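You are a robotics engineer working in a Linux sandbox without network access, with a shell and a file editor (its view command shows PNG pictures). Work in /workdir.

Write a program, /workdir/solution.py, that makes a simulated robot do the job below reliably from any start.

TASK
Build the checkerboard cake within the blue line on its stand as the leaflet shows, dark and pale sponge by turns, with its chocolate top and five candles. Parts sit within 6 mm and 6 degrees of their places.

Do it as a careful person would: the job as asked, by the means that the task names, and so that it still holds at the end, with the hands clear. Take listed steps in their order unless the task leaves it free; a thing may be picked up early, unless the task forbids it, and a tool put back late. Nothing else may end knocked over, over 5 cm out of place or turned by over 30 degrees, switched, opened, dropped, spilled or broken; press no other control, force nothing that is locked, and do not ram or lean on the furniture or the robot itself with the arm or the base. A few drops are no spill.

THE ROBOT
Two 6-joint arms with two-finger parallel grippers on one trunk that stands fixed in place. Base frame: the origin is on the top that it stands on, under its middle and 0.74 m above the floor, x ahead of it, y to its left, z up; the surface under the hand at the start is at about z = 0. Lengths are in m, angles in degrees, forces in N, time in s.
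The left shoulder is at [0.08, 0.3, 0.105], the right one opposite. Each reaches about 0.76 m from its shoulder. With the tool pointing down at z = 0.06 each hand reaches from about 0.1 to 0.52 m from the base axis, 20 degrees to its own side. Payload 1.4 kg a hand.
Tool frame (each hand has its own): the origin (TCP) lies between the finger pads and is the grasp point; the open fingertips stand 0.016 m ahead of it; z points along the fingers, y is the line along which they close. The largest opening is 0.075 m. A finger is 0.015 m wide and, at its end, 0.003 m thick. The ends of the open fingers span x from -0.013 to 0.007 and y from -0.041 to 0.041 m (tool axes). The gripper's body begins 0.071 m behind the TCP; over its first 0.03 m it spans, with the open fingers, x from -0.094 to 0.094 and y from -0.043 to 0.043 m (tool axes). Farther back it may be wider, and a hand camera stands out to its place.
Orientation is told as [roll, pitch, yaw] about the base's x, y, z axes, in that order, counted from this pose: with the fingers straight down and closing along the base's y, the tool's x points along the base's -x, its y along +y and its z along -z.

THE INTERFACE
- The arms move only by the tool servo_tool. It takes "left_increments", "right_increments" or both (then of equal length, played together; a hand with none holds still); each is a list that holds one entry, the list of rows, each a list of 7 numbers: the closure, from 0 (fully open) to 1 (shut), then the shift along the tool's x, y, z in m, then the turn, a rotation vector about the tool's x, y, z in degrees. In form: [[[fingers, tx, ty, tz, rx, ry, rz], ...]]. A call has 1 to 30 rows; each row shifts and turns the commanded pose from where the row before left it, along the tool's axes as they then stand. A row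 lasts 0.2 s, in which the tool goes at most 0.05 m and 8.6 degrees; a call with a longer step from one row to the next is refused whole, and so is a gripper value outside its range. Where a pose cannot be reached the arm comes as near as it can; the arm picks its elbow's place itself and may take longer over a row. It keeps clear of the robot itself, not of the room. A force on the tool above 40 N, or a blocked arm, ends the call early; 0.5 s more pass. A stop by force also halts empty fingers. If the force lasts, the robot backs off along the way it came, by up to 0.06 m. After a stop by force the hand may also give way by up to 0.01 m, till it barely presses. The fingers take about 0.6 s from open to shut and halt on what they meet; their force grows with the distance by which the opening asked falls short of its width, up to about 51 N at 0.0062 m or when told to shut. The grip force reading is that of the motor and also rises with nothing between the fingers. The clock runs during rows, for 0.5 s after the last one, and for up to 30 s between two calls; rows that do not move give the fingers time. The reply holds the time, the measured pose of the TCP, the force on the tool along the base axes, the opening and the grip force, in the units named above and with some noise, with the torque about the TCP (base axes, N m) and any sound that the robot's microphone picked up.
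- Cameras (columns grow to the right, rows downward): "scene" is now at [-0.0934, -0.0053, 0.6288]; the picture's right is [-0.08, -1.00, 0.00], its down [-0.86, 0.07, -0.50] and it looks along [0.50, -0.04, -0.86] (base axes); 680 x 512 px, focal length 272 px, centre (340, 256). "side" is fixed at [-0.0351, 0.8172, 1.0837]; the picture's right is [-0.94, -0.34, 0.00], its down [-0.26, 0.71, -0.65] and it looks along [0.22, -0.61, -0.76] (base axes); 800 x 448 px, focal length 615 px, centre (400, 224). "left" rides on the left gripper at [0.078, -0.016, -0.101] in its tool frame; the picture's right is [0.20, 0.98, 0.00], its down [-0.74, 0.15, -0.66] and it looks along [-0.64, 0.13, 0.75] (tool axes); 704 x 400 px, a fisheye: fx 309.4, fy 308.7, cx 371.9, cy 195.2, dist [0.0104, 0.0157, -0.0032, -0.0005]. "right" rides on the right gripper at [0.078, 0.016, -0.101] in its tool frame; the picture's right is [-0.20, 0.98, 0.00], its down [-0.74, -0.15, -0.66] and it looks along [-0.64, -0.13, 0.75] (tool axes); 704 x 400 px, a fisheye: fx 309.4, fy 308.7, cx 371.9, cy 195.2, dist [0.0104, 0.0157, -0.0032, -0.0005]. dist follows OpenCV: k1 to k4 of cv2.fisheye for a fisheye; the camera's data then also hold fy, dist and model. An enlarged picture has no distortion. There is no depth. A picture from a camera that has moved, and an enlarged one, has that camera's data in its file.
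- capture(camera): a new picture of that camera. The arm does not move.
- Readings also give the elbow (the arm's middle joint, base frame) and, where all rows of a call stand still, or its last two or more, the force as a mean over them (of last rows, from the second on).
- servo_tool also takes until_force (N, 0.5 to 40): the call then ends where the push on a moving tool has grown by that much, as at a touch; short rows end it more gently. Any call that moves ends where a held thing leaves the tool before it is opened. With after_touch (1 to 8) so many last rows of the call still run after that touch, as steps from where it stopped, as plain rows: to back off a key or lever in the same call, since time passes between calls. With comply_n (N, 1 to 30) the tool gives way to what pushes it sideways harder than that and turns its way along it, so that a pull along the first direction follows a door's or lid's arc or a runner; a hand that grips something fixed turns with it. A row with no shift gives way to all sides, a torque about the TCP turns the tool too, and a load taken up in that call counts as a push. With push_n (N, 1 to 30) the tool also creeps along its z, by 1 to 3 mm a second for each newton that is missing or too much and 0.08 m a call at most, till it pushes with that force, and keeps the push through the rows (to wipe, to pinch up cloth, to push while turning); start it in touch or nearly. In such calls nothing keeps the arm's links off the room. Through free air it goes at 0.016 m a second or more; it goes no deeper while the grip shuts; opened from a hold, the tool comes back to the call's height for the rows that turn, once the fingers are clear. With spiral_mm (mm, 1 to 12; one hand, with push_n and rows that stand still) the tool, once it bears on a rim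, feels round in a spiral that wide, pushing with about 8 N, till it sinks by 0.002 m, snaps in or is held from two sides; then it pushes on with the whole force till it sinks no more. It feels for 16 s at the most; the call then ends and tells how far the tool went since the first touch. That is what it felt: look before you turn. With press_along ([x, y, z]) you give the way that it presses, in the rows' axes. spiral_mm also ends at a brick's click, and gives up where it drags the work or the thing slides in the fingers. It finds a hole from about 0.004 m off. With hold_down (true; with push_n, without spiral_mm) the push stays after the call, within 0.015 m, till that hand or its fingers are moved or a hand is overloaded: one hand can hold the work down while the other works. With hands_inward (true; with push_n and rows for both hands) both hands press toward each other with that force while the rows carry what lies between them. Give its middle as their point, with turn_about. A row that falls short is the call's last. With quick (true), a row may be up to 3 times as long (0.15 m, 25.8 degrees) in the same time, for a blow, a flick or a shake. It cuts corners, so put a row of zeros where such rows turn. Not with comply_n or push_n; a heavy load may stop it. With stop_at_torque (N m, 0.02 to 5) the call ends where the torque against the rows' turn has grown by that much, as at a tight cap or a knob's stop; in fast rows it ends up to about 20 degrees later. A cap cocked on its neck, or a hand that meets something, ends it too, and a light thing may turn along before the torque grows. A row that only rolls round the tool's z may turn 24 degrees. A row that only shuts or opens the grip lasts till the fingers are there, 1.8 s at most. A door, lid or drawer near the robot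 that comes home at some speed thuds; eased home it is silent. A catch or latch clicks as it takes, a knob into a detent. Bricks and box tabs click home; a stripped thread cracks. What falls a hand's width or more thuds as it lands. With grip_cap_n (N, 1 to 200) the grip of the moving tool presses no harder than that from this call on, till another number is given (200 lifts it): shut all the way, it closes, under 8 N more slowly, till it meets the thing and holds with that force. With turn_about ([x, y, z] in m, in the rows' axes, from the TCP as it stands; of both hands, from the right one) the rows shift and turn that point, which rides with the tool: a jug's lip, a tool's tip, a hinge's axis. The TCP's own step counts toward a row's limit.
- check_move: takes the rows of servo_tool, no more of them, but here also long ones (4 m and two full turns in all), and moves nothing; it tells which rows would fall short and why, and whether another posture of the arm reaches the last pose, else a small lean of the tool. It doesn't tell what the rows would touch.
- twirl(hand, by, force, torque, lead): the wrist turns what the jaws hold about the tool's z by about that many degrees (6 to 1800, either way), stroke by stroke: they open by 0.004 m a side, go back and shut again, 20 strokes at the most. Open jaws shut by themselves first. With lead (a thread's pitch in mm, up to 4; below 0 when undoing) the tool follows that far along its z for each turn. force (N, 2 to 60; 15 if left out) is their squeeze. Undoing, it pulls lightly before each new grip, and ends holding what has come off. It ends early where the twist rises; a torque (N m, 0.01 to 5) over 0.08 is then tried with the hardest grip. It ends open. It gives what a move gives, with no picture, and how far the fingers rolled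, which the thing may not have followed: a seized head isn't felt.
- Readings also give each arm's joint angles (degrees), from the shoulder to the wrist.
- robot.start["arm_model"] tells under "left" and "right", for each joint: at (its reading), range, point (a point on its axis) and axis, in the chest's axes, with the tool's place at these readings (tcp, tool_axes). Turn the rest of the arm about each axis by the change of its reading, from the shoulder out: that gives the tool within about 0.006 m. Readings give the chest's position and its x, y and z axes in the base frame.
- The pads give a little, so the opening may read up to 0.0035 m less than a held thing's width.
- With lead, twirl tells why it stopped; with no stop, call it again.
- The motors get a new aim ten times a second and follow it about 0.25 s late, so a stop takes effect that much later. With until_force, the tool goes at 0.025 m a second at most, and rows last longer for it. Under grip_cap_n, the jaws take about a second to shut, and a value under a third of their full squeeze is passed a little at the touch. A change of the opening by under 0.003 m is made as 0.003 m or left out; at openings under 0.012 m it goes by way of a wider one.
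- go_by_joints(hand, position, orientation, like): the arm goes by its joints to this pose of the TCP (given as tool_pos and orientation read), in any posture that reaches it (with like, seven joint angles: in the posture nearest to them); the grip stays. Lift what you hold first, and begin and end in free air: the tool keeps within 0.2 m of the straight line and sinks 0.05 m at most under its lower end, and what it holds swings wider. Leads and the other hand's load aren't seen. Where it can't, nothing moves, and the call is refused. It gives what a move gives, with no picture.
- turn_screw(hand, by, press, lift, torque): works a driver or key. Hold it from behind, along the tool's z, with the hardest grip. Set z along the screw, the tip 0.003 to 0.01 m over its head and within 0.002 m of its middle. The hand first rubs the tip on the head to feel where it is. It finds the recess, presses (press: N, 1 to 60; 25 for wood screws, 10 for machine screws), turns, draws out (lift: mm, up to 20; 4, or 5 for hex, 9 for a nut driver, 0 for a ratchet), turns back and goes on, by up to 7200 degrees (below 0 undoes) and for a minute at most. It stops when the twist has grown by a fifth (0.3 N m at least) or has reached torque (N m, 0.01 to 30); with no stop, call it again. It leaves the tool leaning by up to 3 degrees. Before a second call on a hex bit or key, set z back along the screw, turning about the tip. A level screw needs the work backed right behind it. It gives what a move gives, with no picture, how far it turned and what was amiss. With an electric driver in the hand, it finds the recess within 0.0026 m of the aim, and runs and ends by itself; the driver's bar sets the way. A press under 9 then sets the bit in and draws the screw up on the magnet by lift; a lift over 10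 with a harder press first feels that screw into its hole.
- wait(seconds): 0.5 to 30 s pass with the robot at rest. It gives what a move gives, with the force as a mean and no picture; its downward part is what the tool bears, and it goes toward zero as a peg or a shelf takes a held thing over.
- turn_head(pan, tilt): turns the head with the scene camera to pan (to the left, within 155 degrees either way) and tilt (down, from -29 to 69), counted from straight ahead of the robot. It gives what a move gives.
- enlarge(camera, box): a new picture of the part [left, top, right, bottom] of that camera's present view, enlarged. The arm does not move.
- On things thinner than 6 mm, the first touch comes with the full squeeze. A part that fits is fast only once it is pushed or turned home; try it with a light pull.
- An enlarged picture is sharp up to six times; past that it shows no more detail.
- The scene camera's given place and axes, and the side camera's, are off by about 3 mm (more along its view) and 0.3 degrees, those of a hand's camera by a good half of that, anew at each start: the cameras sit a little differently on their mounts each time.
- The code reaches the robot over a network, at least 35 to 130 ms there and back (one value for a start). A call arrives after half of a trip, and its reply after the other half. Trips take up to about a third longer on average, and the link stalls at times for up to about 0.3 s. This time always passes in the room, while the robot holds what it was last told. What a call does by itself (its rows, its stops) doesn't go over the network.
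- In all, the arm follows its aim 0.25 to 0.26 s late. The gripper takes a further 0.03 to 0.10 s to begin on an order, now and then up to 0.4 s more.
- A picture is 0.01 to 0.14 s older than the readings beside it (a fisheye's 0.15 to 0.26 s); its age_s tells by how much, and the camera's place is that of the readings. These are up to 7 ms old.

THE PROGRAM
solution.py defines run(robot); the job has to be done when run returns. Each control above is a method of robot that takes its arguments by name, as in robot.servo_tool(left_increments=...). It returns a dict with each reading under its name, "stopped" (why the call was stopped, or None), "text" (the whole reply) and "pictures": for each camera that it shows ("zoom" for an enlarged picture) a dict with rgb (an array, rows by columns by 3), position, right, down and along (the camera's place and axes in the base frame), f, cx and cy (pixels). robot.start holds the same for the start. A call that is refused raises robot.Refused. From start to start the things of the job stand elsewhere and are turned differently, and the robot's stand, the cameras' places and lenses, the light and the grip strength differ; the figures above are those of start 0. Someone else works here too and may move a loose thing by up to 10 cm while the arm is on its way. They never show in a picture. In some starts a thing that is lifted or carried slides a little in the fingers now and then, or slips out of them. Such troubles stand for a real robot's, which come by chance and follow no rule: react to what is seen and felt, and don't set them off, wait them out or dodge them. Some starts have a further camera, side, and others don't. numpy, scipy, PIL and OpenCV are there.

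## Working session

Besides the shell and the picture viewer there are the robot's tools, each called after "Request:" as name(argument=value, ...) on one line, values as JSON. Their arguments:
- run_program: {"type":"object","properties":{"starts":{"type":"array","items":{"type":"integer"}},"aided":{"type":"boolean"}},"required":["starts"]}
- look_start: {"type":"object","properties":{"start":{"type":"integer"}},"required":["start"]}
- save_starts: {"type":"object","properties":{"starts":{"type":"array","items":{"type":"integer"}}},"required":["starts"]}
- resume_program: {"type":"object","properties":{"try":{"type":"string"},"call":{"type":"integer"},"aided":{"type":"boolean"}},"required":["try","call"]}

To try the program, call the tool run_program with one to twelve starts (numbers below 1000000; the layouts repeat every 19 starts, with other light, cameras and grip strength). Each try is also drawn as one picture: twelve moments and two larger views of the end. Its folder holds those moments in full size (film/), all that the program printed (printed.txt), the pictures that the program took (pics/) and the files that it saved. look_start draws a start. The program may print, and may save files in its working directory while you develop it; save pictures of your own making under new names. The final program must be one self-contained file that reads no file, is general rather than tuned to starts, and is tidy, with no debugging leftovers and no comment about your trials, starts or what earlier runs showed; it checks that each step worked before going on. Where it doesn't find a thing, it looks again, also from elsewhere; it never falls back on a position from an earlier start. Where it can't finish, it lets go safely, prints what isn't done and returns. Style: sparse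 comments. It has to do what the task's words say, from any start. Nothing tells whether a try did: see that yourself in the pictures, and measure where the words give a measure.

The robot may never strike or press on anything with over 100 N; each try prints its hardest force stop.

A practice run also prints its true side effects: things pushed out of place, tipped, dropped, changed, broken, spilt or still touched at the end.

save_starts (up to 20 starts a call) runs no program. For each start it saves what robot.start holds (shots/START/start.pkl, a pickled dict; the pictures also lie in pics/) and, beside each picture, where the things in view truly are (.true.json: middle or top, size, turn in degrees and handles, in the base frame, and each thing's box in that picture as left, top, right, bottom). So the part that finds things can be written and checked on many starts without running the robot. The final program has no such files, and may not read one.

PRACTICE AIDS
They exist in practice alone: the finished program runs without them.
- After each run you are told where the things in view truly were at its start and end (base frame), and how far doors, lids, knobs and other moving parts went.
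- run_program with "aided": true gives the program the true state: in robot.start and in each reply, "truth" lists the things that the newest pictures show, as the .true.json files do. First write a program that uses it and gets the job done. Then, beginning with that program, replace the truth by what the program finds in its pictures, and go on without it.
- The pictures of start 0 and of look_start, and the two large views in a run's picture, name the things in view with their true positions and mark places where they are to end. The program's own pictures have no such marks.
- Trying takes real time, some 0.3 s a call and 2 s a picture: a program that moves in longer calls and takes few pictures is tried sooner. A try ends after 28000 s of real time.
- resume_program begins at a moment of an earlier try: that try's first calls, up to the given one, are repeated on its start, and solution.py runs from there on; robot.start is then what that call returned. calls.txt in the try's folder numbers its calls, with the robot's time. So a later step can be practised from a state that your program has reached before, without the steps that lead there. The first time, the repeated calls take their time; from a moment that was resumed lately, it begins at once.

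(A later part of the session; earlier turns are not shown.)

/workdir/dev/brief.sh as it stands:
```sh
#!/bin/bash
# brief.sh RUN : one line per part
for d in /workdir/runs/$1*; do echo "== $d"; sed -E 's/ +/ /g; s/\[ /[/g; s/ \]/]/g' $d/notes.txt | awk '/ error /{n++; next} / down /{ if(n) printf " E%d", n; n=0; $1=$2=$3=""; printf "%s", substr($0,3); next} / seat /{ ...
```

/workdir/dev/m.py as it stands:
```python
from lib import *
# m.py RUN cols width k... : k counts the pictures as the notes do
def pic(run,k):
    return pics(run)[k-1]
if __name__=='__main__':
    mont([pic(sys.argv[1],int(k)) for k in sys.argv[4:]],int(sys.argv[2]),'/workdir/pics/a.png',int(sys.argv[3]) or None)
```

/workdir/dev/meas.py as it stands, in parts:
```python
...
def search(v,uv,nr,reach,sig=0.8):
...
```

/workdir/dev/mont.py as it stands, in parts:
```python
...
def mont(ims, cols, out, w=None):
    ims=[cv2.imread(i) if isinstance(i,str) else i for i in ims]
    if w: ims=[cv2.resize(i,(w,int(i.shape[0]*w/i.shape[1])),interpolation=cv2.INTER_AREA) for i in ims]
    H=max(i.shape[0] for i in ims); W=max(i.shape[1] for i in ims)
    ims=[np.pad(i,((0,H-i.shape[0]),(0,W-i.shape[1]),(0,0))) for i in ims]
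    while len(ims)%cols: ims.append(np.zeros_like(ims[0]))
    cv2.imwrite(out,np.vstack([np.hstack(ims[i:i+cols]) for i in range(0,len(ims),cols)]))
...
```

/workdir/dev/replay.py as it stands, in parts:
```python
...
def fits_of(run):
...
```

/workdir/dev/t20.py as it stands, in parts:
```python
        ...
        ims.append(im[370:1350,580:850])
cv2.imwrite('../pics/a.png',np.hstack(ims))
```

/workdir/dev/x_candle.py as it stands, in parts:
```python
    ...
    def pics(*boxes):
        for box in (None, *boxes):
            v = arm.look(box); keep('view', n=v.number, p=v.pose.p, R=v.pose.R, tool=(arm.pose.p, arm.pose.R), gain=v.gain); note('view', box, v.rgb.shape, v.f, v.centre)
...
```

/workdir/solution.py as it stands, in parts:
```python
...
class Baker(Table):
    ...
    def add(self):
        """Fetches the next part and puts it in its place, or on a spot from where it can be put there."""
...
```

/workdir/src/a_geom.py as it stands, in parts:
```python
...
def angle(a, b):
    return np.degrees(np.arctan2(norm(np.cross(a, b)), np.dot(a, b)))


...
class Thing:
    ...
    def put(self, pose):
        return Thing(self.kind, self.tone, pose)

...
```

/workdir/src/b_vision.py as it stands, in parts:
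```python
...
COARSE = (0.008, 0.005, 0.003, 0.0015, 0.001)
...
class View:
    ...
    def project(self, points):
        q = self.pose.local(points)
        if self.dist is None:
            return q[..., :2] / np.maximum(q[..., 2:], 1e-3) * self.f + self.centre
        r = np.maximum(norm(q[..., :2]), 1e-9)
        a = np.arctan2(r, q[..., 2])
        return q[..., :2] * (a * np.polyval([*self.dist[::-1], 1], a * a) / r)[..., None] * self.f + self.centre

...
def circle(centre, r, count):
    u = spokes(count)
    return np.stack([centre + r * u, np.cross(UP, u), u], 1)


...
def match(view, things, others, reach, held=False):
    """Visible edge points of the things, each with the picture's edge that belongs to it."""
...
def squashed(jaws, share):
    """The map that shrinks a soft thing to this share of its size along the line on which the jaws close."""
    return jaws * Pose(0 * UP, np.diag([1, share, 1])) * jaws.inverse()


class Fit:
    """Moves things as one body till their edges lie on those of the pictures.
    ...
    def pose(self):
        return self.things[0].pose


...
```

```bash
cd /workdir; for r in 026 027 028 029; do dev/brief.sh $r 200; done
```

```text
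== /workdir/runs/026_start0
  seat 0.0 0.0 [0. 0. 0.] 0.0 [0.] | true [452. 125. 27.] t0 
c19 p11 [49s cpu 9] dark large ring left 1.51 slid? E2 [-1. -1.5 2.] 0.58 -1.0  seat 0.96 161.79 [-3.7 -2.1 0.6] 0.45 [100.] | true [414. -72. 67.] t0 
c54 p25 [154s cpu 13] pale small ring left 0.85 E3 [1.2 0.8 -1.] 0.31 16.0 [-0.5 -0.4 0.4] 0.38 1.0  seat 0.94 109.84 [-0.5 -0.3 0.6] 0.5 [100. 100.] | true [414. -73. 67.] t0 
c86 p35 [252s cpu 14] dark round right 1.0 E3 [-0.3 -1.1 -1.8] 0.22 16.0  seat 0.6 35.44 [-0. 0. 1.1] 1.94 [100. 100. 100.] | true [414. -74. 67.] t0 
c125 p50 [369s cpu 18] pale large ring left 0.88 slid?
  c137 p54 TROUBLE the pale large ring cannot be put in its place as it is held slid?  seat 0.0 0.0 [0. 0. 0.] 0.0 [25.] | true [285. 288. 27.] t0 
c160 p62 [485s cpu 28] pale large ring left 0.83 slid? E2 [-1.1 -1.7 2.8] 0.13 -1.0  seat 0.86 104.0 [-0.6 -1.2 1.1] 0.08 [100.] | true [417. -72. 93.] t0 
c184 p70 [569s cpu 30] dark small ring right 0.19 slid? E2 [0.1 -0.6 1.1] 0.21 16.0 slid? [-1.2 -0.9 1.1] 2.32 1.0  seat 0.65 62.74 [-0.1 -0.4 1.7] 0.75 [100. 100.] | true [419. -72. 93.] t0 
c210 p79 [658s cpu 32] pale round right 0.01 E2 [-1. -0.3 -3.7] 0.31 16.0 [-0.4 -0.4 2.] 0.15 16.0  seat 0.7 38.0 [-0. 0.1 -1.3] 4.28 [100. 100. 100.] | true [419. -72. 93.] t0 
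c235 p88 [742s cpu 33] dark large ring left 1.3 slid?
  c247 p92 TROUBLE the dark large ring cannot be put in its place as it is held  seat 0.02 2.57 [-1.1 1.4 -1.3] 0.79 [27.5] | true [414. -72. 67.] t0 
c270 p100 [851s cpu 41] dark large ring right 1.25 slid? E4 [0.7 0.8 1.9] 0.43 -1.0  seat 0.87 109.17 [1.1 0.2 -0.1] 0.59 [100.] | true [419. -70. 119.] t0 
c298 p110 [967s cpu 43] pale small ring right 0.01 slid? E2 [1.1 -0.5 -2.4] 0.49 16.0 slid? [0.1 -0.4 0.6] 0.44 1.0  seat 0.96 91.02 [0.1 -0.3 -0.2] 0.4 [100. 100.] | true [420. -70. 119.] t0 
c326 p119 [1103s cpu 45] dark round right 0.34 slid? E7 [-5.7 -3. -0.5] 25.1 17.33 slid? slid? slid? slid? E7
  c389 p138 TROUBLE the dark round cannot be lined up  seat 0.0 0.0 [0. 0. 0.] 0.0 [100. 100. 15.6] | true [414. -74. 67.] t0 
c405 p144 [1453s cpu 54] dark round right 0.09 slid? E3
  c428 p151 TROUBLE the right hand cannot reach its goal  seat 0.0 0.0 [0. 0. 0.] 0.0 [100. 100. 15.] | true [414. -74. 67.] t0 
c444 p157 [1619s cpu 60] dark round right 0.09 slid? E3 [-11.2 -6.3 8.1] 23.96 17.11 slid? slid? E3 [-7.1 -6.1 4.7] 20.27 17.45 slid? slid? E4 [-11.1 -7.6 9.2] 22.48 16.85 slid? slid? E3
  c511 p177 TROUBLE the right hand cannot reach its goal slid?  seat 0.0 0.0 [0. 0. -0.] 0.0 [100. 100. 14.4] | true [414. -74. 67.] t0 
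c528 p183 [1941s cpu 70] dark round right 0.09 slid? slid? E5 [-7.1 -4.7 5.3] 19.68 16.01 slid? slid? slid? E6 [1.4 -0.4 1.4] 0.71 18.28  seat 0.86 48.88 [-0.1 -0. 1.] 1.87 [100. 100. 100.] | true [41
c585 p201 [2188s cpu 74] dark top right 0.65 E2 [0.6 0.8 2.7] 0.67 -1.0  seat 0.88 160.08 [1.7 1.9 1.] 1.8 [] | true [418. -70. 144.] t0 
c612 p209 [2307s cpu 77] candle right 2.18 E4 [-0.6 -0.7 4.5] 0.38 10.0 | true rel [-1. -0. 14.5] [0.3 -0.5 -1.5] 0.97 3.0 | true rel [0. 0.9 1.5]  seat 0.62 62.3 [0.1 -0.2 0.1] 0.83 [] | true [472. -
c659 p230 [2467s cpu 81] candle right 2.13 E3 [-0.1 0.2 -0.7] 0.11 10.0 | true rel [-0.8 -0.7 9.5] [-0.1 0.5 -0.9] 0.27 3.0 | true rel [0.1 -1. 2.5]  seat 0.74 87.62 [-0. 0. -0.2] 0.24 [] | true [435.
c700 p249 [2597s cpu 85] candle right 0.8 E3 [-0.9 -0.6 -0.4] 0.11 10.0 | true rel [0.8 0.9 9.5] [-0.6 -0.8 -1.5] 0.34 3.0 | true rel [0.8 0.9 1.5]  seat 0.6 74.39 [0.1 -0.1 0.7] 0.68 [] | true [433. 
c742 p268 [2729s cpu 88] candle right 0.77 E2 [-0.1 -0.6 -2.] 0.65 10.0 | true rel [1.3 -0.9 8.5] [0.1 -0.4 0.9] 0.63 3.0 | true rel [1.3 -0.9 4.5]  seat 0.66 80.93 [-0. 0.1 0.1] 0.15 [] | true [375. 
c778 p285 [2826s cpu 91] candle right 0.83 E4 [-0.1 -0.6 -0.6] 0.17 10.0 | true rel [2.6 -0.2 9.5] [-0.4 0. -0.4] 0.42 3.0 | true rel [2.6 0.8 2.5]  seat 0.67 82.23 [-0.1 0.1 -0.] 0.28 [] | true [373.
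c846 p315 [3013s cpu 103] candle right 2.17
  c848 p316 TROUBLE the candle is not where it was
== /workdir/runs/026_start14
  seat 0.0 0.0 [0. 0. 0.] 0.0 [0.] | true [452. -25. 27.] t0 
c16 p10 [42s cpu 7] dark large ring right 1.01 slid? E2 [-1.6 0.2 2.6] 0.9 -1.0  seat 0.96 164.0 [0.3 0.5 0.2] 0.64 [100.] | true [418. -219. 67.] t0 
c50 p24 [148s cpu 12] pale small ring right 0.01 E3 [-0.3 0.7 1.1] 0.6 16.0 [0.2 0.2 -0.3] 0.38 1.0  seat 0.92 120.0 [-0.1 0.3 -0.2] 1.0 [100. 100.] | true [418. -219. 67.] t0 
c77 p34 [235s cpu 13] dark round right 0.0 slid? E3 [0.8 -0.1 -0.3] 0.85 16.0  seat 0.82 49.0 [-0.1 -0. 1.8] 0.71 [100. 100. 100.] | true [418. -219. 67.] t0 
c105 p43 [330s cpu 15] pale large ring right 0.12 E4 [2.4 -0.5 2.8] 1.11 -1.0 E3 [0.2 -0.7 2.7] 1.15 -1.0  seat 0.92 123.6 [0. -0.7 0.8] 0.55 [100.] | true [417. -221. 93.] t0 
c143 p57 [472s cpu 17] dark small ring right 0.12 E2 [0.3 -0.3 1.2] 0.22 16.0 [-1.8 -0.2 1.4] 1.74 1.0  seat 0.62 60.0 [-0.2 -0.1 2.1] 3.76 [100. 100.] | true [417. -221. 93.] t0 
c168 p66 [558s cpu 18] pale round right 0.02 E4 [-0.3 -1.6 3.2] 3.03 18.02  seat 0.63 41.14 [0.1 -0.2 14.8] 5.13 [100. 76. 100.] | true [417. -221. 108.] t19 
  c202 p76 TROUBLE the pale round has not stayed in its place  seat 0.82 51.0 [0. -0.1 15.8] 10.28 [100. 86.2 100.] | true [417. -221. 108.] t19 
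  c227 p85 TROUBLE no pale round is within reach  seat 0.9 56.0 [0. -0.1 15.8] 10.48 [100. 86.2 100.] | true [417. -221. 108.] t19 
  c251 p94 TROUBLE no pale round is within reach  seat 0.85 53.0 [0. -0.1 15.8] 10.26 [100. 86.2 100.] | true [417. -221. 108.] t19 
  c275 p103 TROUBLE no pale round is within reach
== /workdir/runs/026_start3
  seat 0.0 0.0 [0. 0. 0.] 0.0 [0.] | true [451. 137. 27.] t0 
c19 p11 [49s cpu 9] dark large ring left 1.41 slid? E4 [-0.6 -0.8 1.8] 0.6 -1.0  seat 0.97 170.0 [-0.7 -0.6 1.] 0.67 [100.] | true [416. -59. 67.] t0 
c58 p27 [163s cpu 13] pale small ring left 0.59 E5 [0.1 0.5 -0.6] 0.49 16.0 [-0.2 -0.6 1.6] 0.24 1.0  seat 0.94 114.02 [-0.3 -0.4 0.3] 0.4 [100. 100.] | true [416. -60. 67.] t0 
c95 p39 [275s cpu 15] dark round right 1.09
  c110 p46 TROUBLE the dark round is not where it was  seat 0.0 0.0 [-0. 0. -0.] 0.0 [100. 100. 0.] | true [452. -215. 27.] t0 
c128 p53 [361s cpu 27] dark round right 0.09 slid? E3 [3.6 2. 0.8] 6.69 17.53 slid? slid? E5 [2.7 0.6 0.8] 1.58 17.09 slid? E2 [2.8 1.6 -0.9] 1.69 16.71 slid? slid? E7 [3.6 1.2 -1.5] 1.8 16.83 the dar
c230 p86 [713s cpu 40] dark round right 0.09 slid? E3 [-9. -5.8 5.9] 22.92 16.51 slid? slid? E2 [-2.2 -1.3 3.4] 6.23 22.61 E1
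  c261 p98 TROUBLE the right hand cannot reach its goal slid?  seat 0.0 0.0 [-0. -0. 0.] 0.0 [100. 100. 0.] | true [452. -215. 27.] t0 
c284 p106 [906s cpu 52] dark round right 0.09 slid? E3 [-5.4 -3.9 3.3] 18.87 16.44 slid? slid? E4 [-5.6 -3.7 3.7] 18.81 16.25 slid? slid? E2 [-8.6 -4.3 5.7] 21.49 16.29 slid? slid? E3 [-8. -6.4 3.1] 2
c368 p134 [1263s cpu 67] dark round right 0.09 slid? E2 [-2. -1.4 -2.1] 1.71 16.26 slid? E4 [-4.9 -5.4 3.3] 19.19 17.04 slid? slid? E4 [-0.5 -0.9 -1.] 13.71 16.52 slid? slid? E3 [-3.6 -1.4 1.4] 16.52 
c456 p163 [1646s cpu 82] dark round right 0.09 slid? E2 [-7.3 -2. 6.2] 15.56 16.0 slid? slid? E6 [-6.7 -3.1 2.7] 22.5 16.28 slid? slid? E1 [-10.1 -4.6 6.2] 23.17 16.76 slid? slid? E2 [-7.8 -6.2 3.9] 2
== /workdir/runs/026_start8
  seat 0.0 0.0 [0. 0. 0.] 0.0 [0.] | true [450. 4. 27.] t0 
c16 p10 [46s cpu 8] dark large ring right 1.09 slid? E2 [-0.7 -1. 1.2] 0.25 -1.0  seat 0.96 159.0 [-0.5 -0.5 0.1] 0.62 [100.] | true [414. -191. 67.] t0 
c49 p24 [145s cpu 12] pale small ring right 0.02 slid? slid? E2 [0.3 0.3 0.2] 0.28 16.0 [0.2 -0.7 0.9] 1.01 1.0  seat 0.87 116.28 [0.1 -0.4 0.7] 0.59 [100. 100.] | true [415. -192. 67.] t0 
c73 p33 [222s cpu 14] dark round right 0.01 slid? E3 [-3.6 -1.1 2.2] 1.01 16.85 slid? E2 [-0.1 -1. 0.8] 3.13 20.69  seat 0.74 43.66 [-0.1 -0.1 1.] 1.77 [100. 100. 100.] | true [416. -193. 67.] t0 
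c108 p45 [338s cpu 17] pale large ring right 0.37 E3 [2. -0.2 2.5] 1.06 -1.0 E1 [-0.4 -0.1 2.5] 0.64 -1.0  seat 0.93 128.1 [0.3 -0.2 0.2] 0.62 [100.] | true [415. -191. 93.] t0 
c138 p56 [443s cpu 18] dark small ring right 0.12 slid? E3 [0.5 0.6 2.2] 0.66 16.0 slid? [-2.1 -0.6 0.6] 1.53 1.0 slid? E1 [-0.4 0.4 -1.8] 0.15 16.0 slid? [-2.1 -0.6 0.7] 1.42 1.0 slid? E1 [-0.9 -0.3 
c181 p72 [597s cpu 22] pale round right 0.01 slid? E6 [-1.9 -1.6 1.7] 1.55 16.15 slid? E3 [-3.8 -0.6 1.9] 20.04 17.9 slid? slid? E3 [2.8 2.8 0.3] 23.14 20.31 slid? E1
  c242 p92 TROUBLE the right hand cannot reach its goal slid?  seat 0.0 0.0 [0. 0. 0.] 0.0 [100. 100. 13.7] | true [455. 1. 27.] t0 
c264 p99 [900s cpu 34] pale round right 0.27 slid? slid? E2 [2.4 0.3 -3.9] 2.18 18.8 slid? E2 [0.5 -0.6 -1.1] 3.09 17.67  seat 0.93 51.0 [0.1 -0.3 -2.5] 1.11 [100. 100. 100.] | true [414. -192. 93.] t
c295 p110 [1042s cpu 40] dark large ring left 4.01 slid? slid?
c323 p121 [1160s cpu 43] dark large ring right 0.01 slid? E3 [1. 0.2 1.9] 1.9 -1.0  seat 0.91 117.97 [0.8 0.2 -0.2] 0.16 [100.] | true [416. -190. 119.] t0 
c350 p130 [1285s cpu 45] pale small ring right 2.5 slid? E3 [-0.4 0.1 1.2] 0.25 16.0 slid? [-0.3 -0.6 0.9] 0.66 1.0  seat 0.94 89.3 [0. -0.2 -0.] 0.67 [100. 100.] | true [416. -191. 119.] t0 
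c381 p140 [1427s cpu 48] dark round right 0.2 slid? slid? E5 [3.8 0. -3.4] 0.75 16.0 slid? E3 [-2. 0.3 2.5] 5.83 16.0 slid? E4 [-11.1 -1.8 6.8] 23.97 16.0 slid? slid? slid? E3 the dark round does not 
c472 p169 [1792s cpu 59] dark round right 0.2 slid? E3 [1. 0.1 -3.2] 1.13 17.62 slid? [-12.1 -1.4 9.7] 21.46 16.52 slid? slid? E3 [-7.5 -1.1 2.4] 18.56 19.84 slid? slid? slid? slid? slid? slid? slid? 
c561 p198 [2165s cpu 70] dark round right 0.4 slid? E5 [-0.5 0.3 -1.4] 0.35 17.02  seat 0.81 46.07 [-0.1 0. 1.] 1.46 [100. 100. 100.] | true [416. -190. 119.] t0 
c596 p209 [2303s cpu 72] dark top right 0.25 slid? slid? E2
  c617 p215 TROUBLE the right arm was stopped: stopped in row 5 (right hand): the held thing left the tool; the   seat 0.0 0.0 [-0. -0. -0.] 0.0 [60.6 0.] | true [416. -189. 119.] t0 
  c644 p224 TROUBLE no pale small ring is within reach  seat 0.0 0.0 [-0. 0. -0.] 0.0 [59.4 0.] | true [416. -189. 119.] t0 
  c668 p233 TROUBLE no pale small ring is within reach
== /workdir/runs/027*

== /workdir/runs/028*

== /workdir/runs/029*
sed: can't read /workdir/runs/027*/notes.txt: No such file or directory
sed: can't read /workdir/runs/028*/notes.txt: No such file or directory
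sed: can't read /workdir/runs/029*/notes.txt: No such file or directory
```

```bash
cd /workdir; cat > dev/n.sh <<'EOF'
#!/bin/bash
# n.sh RUN FROMCALL TOCALL [regex] [width]
sed -E 's/ +/ /g; s/\[ /[/g; s/ \]/]/g; s/np.float64//g' /workdir/runs/$1*/notes.txt | awk -v a=$2 -v b=$3 '{n=substr($1,2)+0} n>=a && n<=b' | grep -E "${4:-.}" | grep -v " off " | cut -c1-${5:-190}
EOF
chmod +x dev/n.sh; dev/n.sh 026_start3 128 185
```

```text
c128 p53 dark round [312.3 -217.1 14.] 0.0 | true [311. -218. 27.] t0 miss [1.3 0.9 0.]
c128 p53 dark round [454.6 -213.2 14.] 0.0 | true [452. -215. 27.] t0 miss [2.6 1.8 -0.]
c128 p53 dark large ring [453.9 305.6 14.] 0.0 | true [453. 302. 27.] t0 miss [0.9 3.6 -0.]
c128 p53 dark small ring [277.3 -321.9 14.] 0.0 | true [276. -323. 27.] t0 miss [1.3 1.1 0.]
c128 p53 pale round [375.1 -252.9 14.] 0.0 | true [373. -254. 27.] t0 miss [2.1 1.1 -0.]
c128 p53 dark top [445.1 -387.8 14.] 0.0 | true [441. -388. 26.] t0 miss [4.1 0.2 0.]
c128 p53 pale large ring [288.5 305.1 14.] 0.0 | true [289. 302. 27.] t0 miss [-0.5 3.1 0.]
c128 p53 pale small ring [224.3 -453.8 14.] 0.0 | true [223. -454. 27.] t0 miss [1.3 0.2 0.]
c128 p53 candle [245.5 -156. 19.] 0.0 | true [243. -158. 54.] t0 miss [2.5 2. 0.]
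c128 p53 candle [244. -109.5 19.] 0.0 | true [243. -113. 54.] t0 miss [1. 3.5 0.]
c128 p53 candle [244. 24. 19.] 0.0 | true [243. 22. 54.] t0 miss [1. 2. 0.]
c128 p53 candle [245.5 -66. 19.] 0.0 | true [243. -68. 54.] t0 miss [2.5 2. 0.]
c128 p53 candle [245.5 -21. 19.] 0.0 | true [243. -23. 54.] t0 miss [2.5 2. 0.]
c128 p53 [361s cpu 27] PLAN dark round right 0.09 lean 16.0 None
c130 p54 locate dark round 1.0 106.0 [4.1 2.8 4.4] [0.3 0.1] [0.3 0.2 0.3] | true [311. -218. 27.] t0 miss [5.4 3.8 4.4]
c132 p55 locate dark round 1.0 106.0 [0.7 -0.5 -0.4] [0.5 0.2] [0.3 0.1 0.3] | true [311. -218. 27.] t0 miss [6.2 3.2 4.]
c134 p56 locate dark round 0.99 105.0 [0.3 1.1 -0.1] [0.8 0.2] [0.3 0.1 0.2] | true [311. -218. 27.] t0 miss [6.5 4.4 3.9]
c136 p56 gripped 37.7 6.2
c138 p57 held 0.95 96.8 [-0. -1.1 -0.3] [2. 0.3] [0.5 0.2 0.4] 37.7 0.82 | true [311. -219. 55.] t0 miss [6.6 4.1 3.7]
c138 p57 slid [-1.1 -1. 0.]
c140 p58 held 0.88 88.66 [0.1 0.1 -0.1] [0.9 0.3] [0.3 0.2 0.3] 37.7 0.82 | true [413. -64. 113.] t1 miss [2.1 5.5 0.4]
c140 p58 cake 0.85 97.96 [0.8 2.8 0.4] [1.3 0.7] [0.1 0.1 0.2] | true [416. -58. 34.] t0 miss [1.5 4.6 0.4]
c140 p58 last 0.74 69.91 [-0.7 -0.9 0.] rel [-1.3 -2.1 0.] -0.01 [0.1 0.1 0.] | true [416. -60. 67.] t0 miss [0.9 4.9 0.4]
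c140 p58 error [-2.7 -3.9 14.9] 0.56 
c143 p59 held 0.89 59.5 [-0. -0.1 -0.] [1.1 0.9] [0.4 0.2 0.5] 37.7 0.82 | true [415. -60. 98.] t1 miss [2.2 4.6 0.5]
c143 p59 cake 0.83 108.89 [0.4 -0.4 -0.] [1.2 0.7] [0.1 0.1 0.2] | true [416. -58. 34.] t0 miss [1.9 4.2 0.3]
c143 p59 last 0.73 62.3 [0.1 0. -0.] rel [-1.2 -2.1 0.] -0.01 [0.1 0.1 0.] | true [416. -60. 67.] t0 miss [1.4 4.5 0.4]
c143 p59 error [-0.9 -0.3 0.1] 0.23 
c148 p60 held 0.9 63.04 [-0. -0. 0.1] [1. 0.8] [0.3 0.2 0.4] 37.7 0.82 | true [415. -60. 98.] t0 miss [2.8 5. 0.6]
c148 p60 cake 0.83 108.0 [-0.1 0.3 0.] [1.1 0.6] [0.1 0.1 0.2] | true [416. -58. 34.] t0 miss [1.8 4.5 0.4]
c148 p60 last 0.71 60.66 [0.1 -0. -0.] rel [-1.1 -2.1 0.] -0.01 [0.1 0.1 0.] | true [416. -60. 67.] t0 miss [1.4 4.8 0.4]
c148 p60 error [-0.2 -0.2 0.2] 0.23 
c149 p60 eased [-0.2 0.6 -0.5] [0.1 0.1 -0.1 0.1 -0. 0.1]
c150 p61 slid? 0.61 29.4 [((0.56), 28), ((0.56), 25), ((0.56), 29), ((0.41), 41), ((0.54), 33), ((0.38), 37), ((0.46), 24)]
c150 p61 held 0.54 33.56 [-4.7 -0.6 -0.2] [-4.9 -2.6] [0.9 0.3 2.7] 37.7 0.88 | true [415. -60. 84.] t1 miss [5.4 6.5 1.7]
c150 p61 cake 0.86 122.0 [0.3 0.3 0.2] [1. 0.4] [0.1 0.1 0.1] | true [416. -58. 34.] t0 miss [2.1 4.9 0.5]
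c150 p61 last 0.8 57.0 [0.1 0. -0.] rel [-1. -2. 0.] -0.0 [0.1 0.1 0.] | true [416. -60. 67.] t0 miss [1.8 5.1 0.6]
c150 p61 down [3.6 2. 0.8] 6.69 17.53 
c152 p62 slid? 0.26 22.93 [((0.9), 74), ((0.9), 74), ((0.9), 74), ((0.91), 74), ((0.7), 57), ((0.21), 14), ((0.64), 44)]
c152 p62 held 0.9 74.97 [4.3 0.6 0.7] [0.9 0.5] [0.6 0.3 0.4] 37.7 0.83 | true [415. -60. 100.] t0 miss [3.3 5.3 0.4]
c152 p62 cake 0.87 110.0 [-0.1 -0.3 -0.3] [1.1 0.4] [0.1 0.1 0.2] | true [416. -58. 34.] t0 miss [2. 4.6 0.2]
c152 p62 last 0.72 62.32 [-0.4 -0.3 0.] rel [-1.3 -2.3 0.] -0.0 [0.1 0.1 0.] | true [416. -60. 67.] t0 miss [1.3 4.5 0.2]
c152 p62 error [0.4 0.6 2.2] 0.19 
c157 p63 held 0.9 69.55 [0.1 -0.1 -0.] [0.9 0.8] [0.3 0.2 0.3] 37.7 0.83 | true [415. -61. 99.] t1 miss [3.1 4.9 0.5]
c157 p63 cake 0.87 113.0 [-0.1 -0.4 0.1] [1.1 0.4] [0.1 0.1 0.2] | true [416. -58. 34.] t0 miss [2. 4.2 0.3]
c157 p63 last 0.74 63.26 [0.1 0. -0.] rel [-1.3 -2.2 0.] -0.0 [0.1 0.1 0.] | true [416. -60. 67.] t0 miss [1.3 4.2 0.3]
c157 p63 error [0.3 -0.6 1.2] 0.43 
c159 p64 held 0.89 58.76 [-0. -0. 0.] [1. 0.9] [0.4 0.2 0.5] 37.7 0.83 | true [415. -61. 97.] t0 miss [2.8 5.1 0.4]
c159 p64 cake 0.86 115.0 [-0.1 0.8 -0.1] [1. 0.4] [0.1 0.1 0.1] | true [416. -58. 34.] t0 miss [1.9 5. 0.2]
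c159 p64 last 0.74 61.18 [-0.1 0. 0.] rel [-1.4 -2.2 0.] -0.0 [0.1 0.1 0.] | true [416. -60. 67.] t0 miss [1.1 5. 0.3]
c159 p64 error [0.1 -1.2 -0.9] 0.46 
c161 p65 held 0.87 57.45 [0.1 -0. 0.] [0.8 0.5] [0.4 0.2 0.5] 37.7 0.82 | true [414. -59. 98.] t0 miss [3.7 4.3 0.1]
c161 p65 cake 0.86 113.0 [0.4 -0.9 -0.2] [1.1 0.4] [0.1 0.1 0.2] | true [416. -58. 34.] t0 miss [2.3 4.1 0.]
c161 p65 last 0.7 58.86 [-0. -0. 0.] rel [-1.4 -2.3 0.] -0.0 [0.1 0.1 0.] | true [416. -60. 67.] t0 miss [1.5 4. 0.]
c161 p65 error [-0.4 1. 0.1] 0.3 
c166 p66 held 0.9 58.4 [0. 0. 0.] [1.1 0.7] [0.4 0.2 0.5] 37.7 0.82 | true [414. -61. 98.] t0 miss [3.4 5. 0.4]
c166 p66 cake 0.86 113.0 [-0.3 0.2 0.4] [1. 0.4] [0.1 0.1 0.2] | true [416. -58. 34.] t0 miss [1.9 4.3 0.4]
c166 p66 last 0.76 63.27 [0.1 0.1 -0.] rel [-1.3 -2.2 0.] -0.0 [0.1 0.1 0.] | true [416. -60. 67.] t0 miss [1.3 4.4 0.5]
c166 p66 error [-0.5 -0.7 -0.1] 0.32 
c167 p66 eased [0.4 -0.3 0.9] [-0.1 -0.2 0.1 -0.1 -0. 0.]
c168 p67 slid? 0.63 35.7 [((0.63), 39), ((0.64), 34), ((0.66), 42), ((0.54), 37), ((0.65), 42), ((0.46), 33), ((0.41), 21)]
c168 p67 held 0.66 42.6 [-2. -0.2 0.7] [-0.2 -0.6] [1.3 0.3 2.4] 37.7 0.85 | true [415. -61. 85.] t1 miss [5.4 6.1 0.1]
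c168 p67 cake 0.81 115.0 [0.3 0.1 -0.1] [1. 0.4] [0.1 0.1 0.1] | true [416. -58. 34.] t0 miss [2.3 4.4 0.3]
c168 p67 last 0.8 58.89 [0.1 0.1 -0.] rel [-1.2 -2. 0.] -0.0 [0.2 0.1 0.] | true [415. -60. 67.] t0 miss [2.6 4.6 0.3]
c168 p67 down [2.7 0.6 0.8] 1.58 17.09 
c170 p68 held 0.85 79.32 [1. 0.3 0.5] [0.9 -1.7] [0.4 0.2 0.3] 37.7 0.85 | true [416. -61. 103.] t0 miss [4.2 6.2 -1.3]
c170 p68 cake 0.82 99.0 [-0.5 -0.1 -0.1] [1. 0.4] [0.1 0.1 0.2] | true [416. -58. 34.] t0 miss [1.8 4.4 0.2]
c170 p68 last 0.8 73.61 [-0.3 0. 0.] rel [-1.4 -2. 0.] -0.0 [0.1 0.1 0.] | true [415. -61. 67.] t0 miss [1.9 5.6 0.2]
c170 p68 error [2.7 0.9 3.5] 2.07 
c174 p69 held 0.85 55.21 [0.2 0.1 0.1] [1.4 0.7] [0.4 0.3 0.5] 37.7 0.85 | true [413. -61. 99.] t2 miss [4.5 5.6 -0.9]
c174 p69 cake 0.8 107.0 [0.2 -0.5 0.2] [0.9 0.4] [0.1 0.1 0.2] | true [416. -58. 34.] t0 miss [2. 3.9 0.4]
c174 p69 last 0.76 65.0 [-0.2 -0.1 0.] rel [-1.6 -2.1 0.] -0.0 [0.1 0.1 0.] | true [415. -61. 67.] t0 miss [1.9 5.1 0.4]
c174 p69 error [0. 0.3 -0.3] 0.65 
c175 p69 eased [0.7 1.1 0.5] [0. 0.2 -0.4 0.1 0. -0.3]
c176 p70 slid? 0.63 36.67 [((0.61), 40), ((0.69), 38), ((0.6), 40), ((0.53), 40), ((0.68), 45), ((0.38), 39), ((0.41), 19)]
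c176 p70 held 0.68 45.13 [-1.9 -0.7 2.] [1.5 2.] [0.7 0.3 1.8] 37.7 0.88 | true [413. -60. 86.] t3 miss [7.1 6.4 -2.8]
c176 p70 cake 0.84 118.61 [-0. -0. 0.] [0.8 0.4] [0.1 0.1 0.1] | true [416. -58. 34.] t0 miss [2. 3.9 0.4]
c176 p70 last 0.74 59.59 [0.2 0.3 -0.] rel [-1.5 -1.8 0.] -0.0 [0.1 0.1 0.] | true [415. -61. 67.] t0 miss [2. 5.3 0.5]
c176 p70 down [2.8 1.6 -0.9] 1.69 16.71 
c178 p71 held 0.74 64.94 [0.3 0.4 -0.1] [0.2 -1.3] [0.4 0.2 0.3] 37.7 0.87 | true [413. -61. 104.] t3 miss [5.9 5.6 -2.4]
c178 p71 cake 0.84 104.75 [-0.3 -1. -0.3] [0.8 0.4] [0.1 0.1 0.2] | true [416. -58. 34.] t0 miss [1.7 2.9 0.2]
c178 p71 last 0.77 70.77 [-0.3 -0.1 0.] rel [-1.8 -1.9 0.] -0.0 [0.1 0.1 0.] | true [414. -61. 67.] t0 miss [2.3 4.3 0.2]
c178 p71 error [2.2 1.5 3.4] 1.76 
c182 p72 slid? 0.7 46.0 [((0.79), 55), ((0.83), 55), ((0.63), 40), ((0.82), 54), ((0.55), 36), ((0.29), 20), ((0.54), 35)]
c182 p72 held 0.83 55.42 [1.9 0.1 -0.4] [4.2 4.6] [1.6 0.4 1.9] 37.7 0.84 | true [410. -62. 100.] t5 miss [5.7 5.2 -2.5]
c182 p72 cake 0.84 118.19 [-0. 0. -0.1] [0.7 0.5] [0.1 0.1 0.2] | true [416. -58. 34.] t0 miss [1.6 2.9 0.]
c182 p72 last 0.79 67.11 [-0.1 0. 0.] rel [-1.9 -1.8 0.] -0.0 [0.1 0.1 0.] | true [414. -61. 67.] t0 miss [2.2 4.3 0.1]
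c182 p72 error [-1.7 -1.3 -0.5] 5.43 
```

```bash
cd /workdir/dev; cat > crop.py <<'EOF'
from m import *
# crop.py RUN cols zoom x0 y0 x1 y1 pics...
run=sys.argv[1]; cols=int(sys.argv[2]); z=float(sys.argv[3]); x0,y0,x1,y1=map(int,sys.argv[4:8]); ims=[]
for k in sys.argv[8:]:
    im=cv2.imread(pic(run,int(k)))[y0:y1,x0:x1]; im=np.uint8(255*(im/255.)**.65)
    im=cv2.resize(im,None,fx=z,fy=z,interpolation=cv2.INTER_CUBIC); cv2.putText(im,k,(5,20),0,.7,(255,255,255),2); ims.append(im)
mont(ims,cols,'../pics/a.png')
EOF
python3 crop.py 026_start3 3 2 220 0 520 260 58 60 61 67 70 72
```

```text
(no output)
```

View /workdir/pics/a.png

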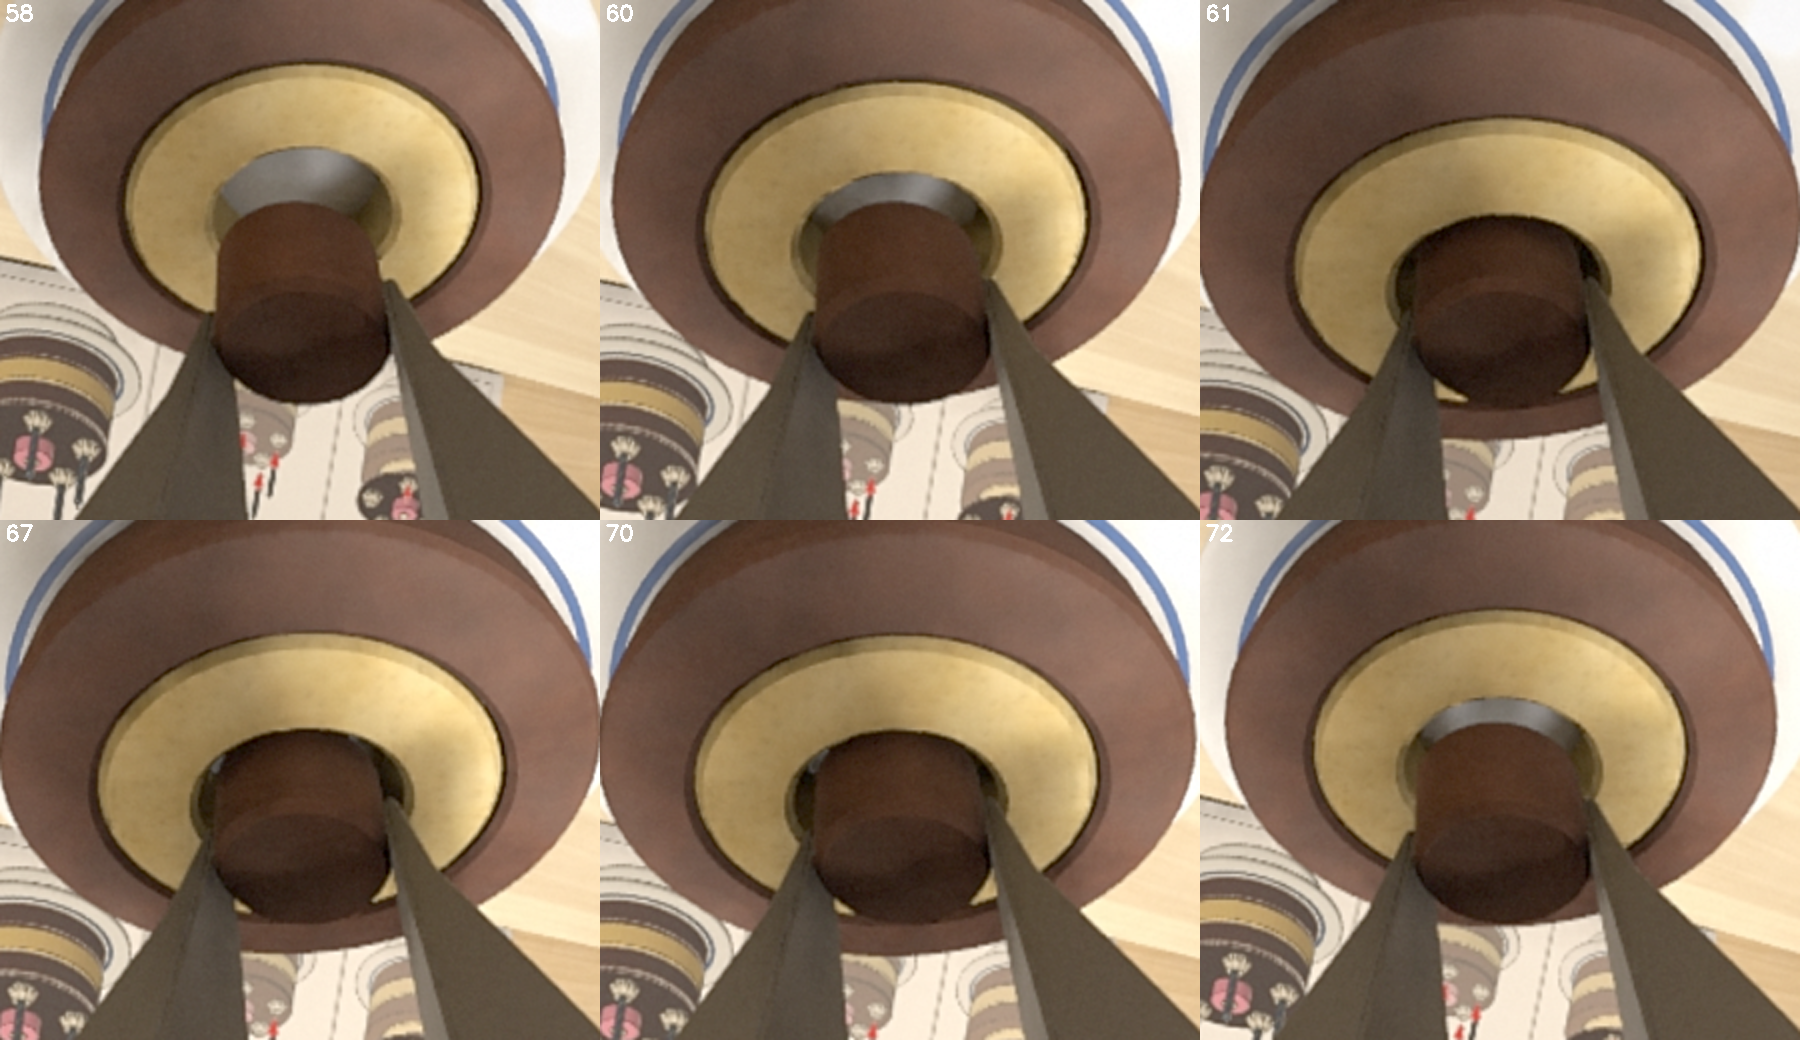

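```bash
cd /workdir/dev; cat > rounds.py <<'EOF'
import sys,re,glob,numpy as np
np.set_printoptions(precision=1,suppress=True,floatmode='fixed')
def vec(s): return np.array([float(x) for x in s.split()])
for d in sorted(glob.glob(f'/workdir/runs/{sys.argv[1]}*')):
    print('==',d[-12:]); on=False; pre=None; k=0
    for l in open(d+'/notes.txt'):
        if 'PLAN' in l: on=sys.argv[2] in l; k=0; name=re.sub(r'.*PLAN ','',l).strip()[:28]
        if not on: continue
        m=re.search(r'true \[([^]]*)\] t(\d+) miss \[([^]]*)\]',l)
        if ' held ' in l and m: h=(vec(m[1]),int(m[2]),vec(m[3]),l.split()[3:5],re.search(r'\] ([\d.]+) ([\d.]+|None) \|',l).groups())
        if ' last ' in l and m: r=(vec(m[1]),vec(m[3]))
        if ' error ' in l: pre=(h,r,vec(re.search(r'\[([^]]*)\]',l)[1]))
        if ' down ' in l and '[' in l and pre and k<int(sys.argv[3]):
            H,R,e=pre; k+=1
            print(l.split()[1],name if k==1 else '   again','w',H[4][0],'est',e[:2],'true',(H[0]-R[0])[:2],'t',H[1],'bias',H[2]-R[1],'=> true',h[0]-r[0],'t',h[1],'q',*h[3],'est',re.sub(r' +',' ',l.split('down')[1].strip())[:26]); pre=None
EOF
python3 rounds.py 026 round 2
```

```text
== s/026_start0
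p49 dark round right 1.0 lean 12 w 33.6 est [0.1 0.0] true [0.0 0.0] t 1 bias [0.5 0.1 0.9] => true [ 0.0 -1.0 14.0] t 1 q 0.71 52.3 est [-0.3 -1.1 -1.8] 0.22 16.0
p86 pale round right 0.01 lean 1 w 33.6 est [-0.3 -0.4] true [-1.0 -1.0] t 0 bias [0.8 0.7 0.1] => true [-1.0  0.0 12.0] t 0 q 0.84 53.47 est [-1. -0.3 -3.7] 0.31 16.0
p131 dark round right 0.34 lean 2 w 36.5 est [-0.4 -0.4] true [-1.0  0.0] t 1 bias [ 1.1 -0.1 -0.3] => true [ 1.0  0.0 15.0] t 0 q 0.56 29.98 est [-5.7 -3. -0.5] 25.1 17.33
p165 dark round right 0.09 lean 1 w 38.4 est [-0.2 -0.6] true [-1.0 -1.0] t 0 bias [ 1.1  0.6 -0.4] => true [ 0.0  1.0 17.0] t 0 q 0.54 40.34 est [-11.2 -6.3 8.1] 23.96 17.
p169    again w 38.4 est [-0.4  0.1] true [1.0 0.0] t 1 bias [-1.0  0.4  0.4] => true [ 0.0 -1.0 16.0] t 1 q 0.55 35.33 est [-7.1 -6.1 4.7] 20.27 17.4
p193 dark round right 0.09 lean 1 w 38.7 est [ 0.1 -0.6] true [-1.0 -1.0] t 2 bias [ 2.0  1.0 -1.2] => true [-1.0  1.0 15.0] t 7 q 0.46 41.36 est [-7.1 -4.7 5.3] 19.68 16.0
p200    again w 38.7 est [-0.3 -0.5] true [-2.0 -1.0] t 1 bias [ 1.8  0.4 -1.1] => true [ 1.0 -1.0 20.0] t 1 q 0.54 31.53 est [ 1.4 -0.4 1.4] 0.71 18.28
== /026_start14
p42 dark round right 0.0 lean 12 w 38.4 est [-0.4 -0.5] true [-1.0 -1.0] t 1 bias [0.7 0.6 0.0] => true [ 0.0  0.0 16.0] t 1 q 0.69 43.86 est [ 0.8 -0.1 -0.3] 0.85 16.0
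p75 pale round right 0.02 lean 1 w 37.9 est [0.1 0.0] true [2.0 1.0] t 0 bias [-1.7 -1.0  0.3] => true [ 1.0  0.0 21.0] t 4 q 0.77 34.73 est [-0.3 -1.6 3.2] 3.03 18.02
== s/026_start3
p61 dark round right 0.09 lean 1 w 37.7 est [-0.2 -0.2] true [-1.0  0.0] t 0 bias [1.4 0.2 0.2] => true [-1.0  0.0 17.0] t 1 q 0.54 33.56 est [3.6 2. 0.8] 6.69 17.53
p67    again w 37.7 est [-0.5 -0.7] true [-2.0 -1.0] t 0 bias [ 2.1  0.6 -0.1] => true [ 0.0 -1.0 18.0] t 1 q 0.66 42.6 est [2.7 0.6 0.8] 1.58 17.09
p94 dark round right 0.09 lean 1 w 37.7 est [-0.1 -0.2] true [0.0 0.0] t 0 bias [0.3 0.0 0.3] => true [ 0.0 -1.0 16.0] t 1 q 0.45 40.17 est [-9. -5.8 5.9] 22.92 16.51
p97    again w 37.7 est [0.2 0.1] true [4.0 2.0] t 2 bias [-3.5 -1.8  6.1] => true [ 1.0  1.0 20.0] t 5 q 0.71 46.2 est [-2.2 -1.3 3.4] 6.23 22.61
p114 dark round right 0.09 lean 1 w 34.0 est [-0.2  0.0] true [0.0 0.0] t 0 bias [0.1 0.3 0.0] => true [ 0.0 -1.0 15.0] t 0 q 0.51 44.69 est [-5.4 -3.9 3.3] 18.87 16.4
p119    again w 34.0 est [-0.3 -0.4] true [-1.0 -1.0] t 0 bias [1.1 0.8 0.2] => true [ 0.0 -1.0 15.0] t 0 q 0.48 44.18 est [-5.6 -3.7 3.7] 18.81 16.2
p141 dark round right 0.09 lean 1 w 39.5 est [-0.5 -0.1] true [-1.0  0.0] t 0 bias [ 1.2  0.3 -0.2] => true [ 0.0  0.0 13.0] t 1 q 0.64 32.89 est [-2. -1.4 -2.1] 1.71 16.26
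p146    again w 39.5 est [-0.1  0.1] true [0.0 1.0] t 1 bias [ 0.4 -0.8  0.6] => true [ 1.0 -1.0 15.0] t 1 q 0.51 40.12 est [-4.9 -5.4 3.3] 19.19 17.0
p170 dark round right 0.09 lean 1 w 40.3 est [-0.3 -0.1] true [0.0 0.0] t 1 bias [ 0.0  0.1 -0.3] => true [ 0.0  0.0 18.0] t 1 q 0.59 40.66 est [-7.3 -2. 6.2] 15.56 16.0
p177    again w 40.3 est [-0.3 -0.4] true [0.0 0.0] t 0 bias [ 0.1 -0.1  0.6] => true [ 0.0  0.0 14.0] t 0 q 0.43 45.95 est [-6.7 -3.1 2.7] 22.5 16.28
== s/026_start8
p41 dark round right 0.01 lean 1 w 37.6 est [-0.5  0.1] true [-1.0  1.0] t 1 bias [ 0.4 -1.0  0.5] => true [ 0.0  0.0 16.0] t 1 q 0.7 35.59 est [-3.6 -1.1 2.2] 1.01 16.85
p44    again w 37.6 est [ 0.1 -0.0] true [2.0 0.0] t 1 bias [-1.6  0.0  4.1] => true [ 1.0 -1.0 17.0] t 1 q 0.7 44.98 est [-0.1 -1. 0.8] 3.13 20.69
p83 pale round right 0.01 lean 1 w 35.3 est [-0.3 -0.7] true [1.0 0.0] t 1 bias [-0.9 -0.7 -0.1] => true [ 1.0  0.0 17.0] t 3 q 0.68 29.71 est [-1.9 -1.6 1.7] 1.55 16.15
p87    again w 35.3 est [0.1 0.5] true [3.0 1.0] t 1 bias [-2.7 -0.7  1.2] => true [ 0.0 -1.0 15.0] t 3 q 0.58 44.63 est [-3.8 -0.6 1.9] 20.04 17.9
p106 pale round right 0.27 lean 1 w 36.5 est [ 0.1 -0.6] true [-2.0 -1.0] t 2 bias [ 2.5  0.2 -1.3] => true [-2.0 -1.0 20.0] t 2 q 0.67 32.91 est [ 2.4 0.3 -3.9] 2.18 18.8
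p109    again w 36.5 est [-0.3 -0.3] true [-5.0 -1.0] t 2 bias [ 4.8 -0.8 -3.0] => true [-2.0 -1.0 20.0] t 1 q 0.75 30.72 est [ 0.5 -0.6 -1.1] 3.09 17.6
p150 dark round right 0.2 lean 16 w 38.4 est [-0.4 -0.7] true [1.0 0.0] t 1 bias [-0.6 -0.6 -0.4] => true [ 0.0  1.0 15.0] t 1 q 0.65 34.49 est [ 3.8 0. -3.4] 0.75 16.0
p154    again w 38.4 est [-0.6  0.0] true [-2.0  1.0] t 1 bias [ 2.1 -1.1 -3.0] => true [ 0.0  1.0 19.0] t 4 q 0.62 26.01 est [-2. 0.3 2.5] 5.83 16.0
p177 dark round right 0.2 lean 16 w 38.4 est [-0.2  0.4] true [0.0 1.0] t 1 bias [ 0.4 -0.7 -0.1] => true [ 0.0  1.0 16.0] t 1 q 0.66 29.21 est [ 1. 0.1 -3.2] 1.13 17.62
p182    again w 38.4 est [-0.2 -0.6] true [2.0 0.0] t 1 bias [-1.8 -0.8  3.0] => true [ 0.0  1.0 16.0] t 7 q 0.43 29.24 est [-7.5 -1.1 2.4] 18.56 19.8
p208 dark round right 0.4 lean 16 w 35.3 est [-0.4 -0.0] true [0.0 0.0] t 1 bias [ 0.3 -0.1  0.2] => true [ 0.0  1.0 16.0] t 1 q 0.63 26.9 est [-0.5 0.3 -1.4] 0.35 17.02
```

```bash
cd /workdir/dev; cat > t23.py <<'EOF'
from replay import *
cases={'026_start0':[49,86,131,165,169,193,200],'026_start14':[42,75],'026_start3':[61,67,94,114,141,170],'026_start8':[41,83,106,150,154,177,208]}
ims=[]
for run,ns in cases.items():
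    done=set()
    for n,v,kw in fits_of(run):
        if n in ns and n not in done and kw['things'][0].kind=='round':
            done.add(n); V=v(); t=kw['things'][0]; out=[]
            for reaches in (COARSE,(.003,.002,.001)):
                f=Fit(V,**dict(kw,reaches=reaches)); out.append('q%.2f n%d %s %.1f'%(f.quality,f.count,(f.pose.p-t.pose.p)*1e3,angle(f.pose.axis,t.pose.axis)))
            print(run[4:],n,t.tone,*out)
            if (run[9:],n) in (('0',131),('14',75),('3',94),('8',83),('8',150),('8',41)):
                sh=[t.put(squashed(kw['jaws'],f.squash)*f.pose)]
                V[0].rgb=np.uint8(255*(V[0].rgb/255.)**.65); d=match(V[0],sh,kw['others'],.001,True); k=4
                im=cv2.resize(V[0].rgb[...,::-1],None,fx=k,fy=k,interpolation=cv2.INTER_CUBIC); uv=V[0].project(d[:,:3]); e=((uv-d[:,3:5])*d[:,5:7]).sum(1)
                for u,c,r in zip(uv,d[:,7],e): cv2.circle(im,tuple(np.int32((u+.5)*k-.5)),2,(0,255,0) if c>.5 and abs(r)<1 else (0,0,255),-1)
                ims.append(im[80*k:220*k,300*k:440*k])
mont(ims,3,'../pics/a.png')
EOF
python3 t23.py
```

```text
start0 49 dark q0.71 n52 [ 0.01 -0.36 -0.13] 0.3 q0.71 n52 [ 0.01 -0.36 -0.12] 0.3
start0 86 pale q0.84 n53 [0.1  0.06 0.08] 0.2 q0.84 n53 [0.1  0.06 0.08] 0.1
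start0 131 dark q0.24 n7 [-0.1  -0.03 -0.1 ] 0.2 q0.24 n7 [-0.1  -0.03 -0.11] 0.2
start0 165 dark q0.44 n17 [-0.12 -0.18 -0.  ] 0.3 q0.44 n17 [-0.12 -0.18  0.  ] 0.3
start0 169 dark q0.49 n17 [-0.04 -0.32 -0.1 ] 0.3 q0.47 n16 [-0.04 -0.32 -0.11] 0.3
start0 193 dark q0.51 n26 [0.   0.03 0.05] 3.0 q0.47 n23 [-0.05  0.02  0.05] 2.6
start0 200 dark q0.54 n31 [-0.05 -0.05  0.06] 0.8 q0.54 n30 [-0.05 -0.06  0.06] 0.7
start14 42 dark q0.67 n41 [-0.2  -0.07  0.06] 0.2 q0.67 n41 [-0.19 -0.07  0.06] 0.2
start14 75 pale q0.77 n34 [ 0.53 -0.01  0.18] 2.7 q0.77 n35 [0.54 0.03 0.18] 2.7
start3 61 dark q0.61 n29 [-0.09 -0.02  0.09] 0.1 q0.61 n29 [-0.08 -0.02  0.09] 0.1
start3 67 dark q0.63 n35 [-0.01  0.14  0.15] 0.4 q0.63 n35 [-0.01  0.14  0.15] 0.4
start3 94 dark q0.51 n24 [-0.09  0.02 -0.06] 0.3 q0.51 n25 [-0.1  -0.01 -0.05] 0.3
start3 114 dark q0.58 n31 [-0.13 -0.04 -0.08] 0.3 q0.58 n31 [-0.14 -0.05 -0.08] 0.3
start3 141 dark q0.61 n32 [-0.05 -0.06  0.05] 0.1 q0.62 n32 [-0.05 -0.06  0.06] 0.1
start3 170 dark q0.52 n26 [-0.03  0.02 -0.  ] 0.3 q0.52 n26 [-0.03  0.02 -0.  ] 0.2
start8 41 dark q0.64 n36 [-0.21 -0.19 -0.16] 0.4 q0.62 n34 [-0.2  -0.18 -0.17] 0.4
start8 83 pale q0.58 n26 [ 0.17 -0.3   0.04] 1.5 q0.59 n27 [ 0.18 -0.34  0.09] 1.6
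start8 106 pale q0.69 n29 [-0.01 -0.05 -0.01] 0.3 q0.68 n29 [-0.   -0.05  0.  ] 0.3
start8 150 dark q0.62 n30 [-0.06 -0.25 -0.01] 0.5 q0.63 n30 [-0.06 -0.25 -0.01] 0.5
start8 154 dark q0.53 n28 [-0.42 -0.04  0.13] 3.2 q0.52 n27 [-0.37 -0.    0.11] 3.2
start8 177 dark q0.67 n27 [-0.08  0.08 -0.06] 0.6 q0.67 n28 [-0.06  0.07 -0.05] 0.5
start8 208 dark q0.63 n26 [-0.03 -0.05  0.04] 0.7 q0.63 n26 [-0.03 -0.05  0.04] 0.7
```

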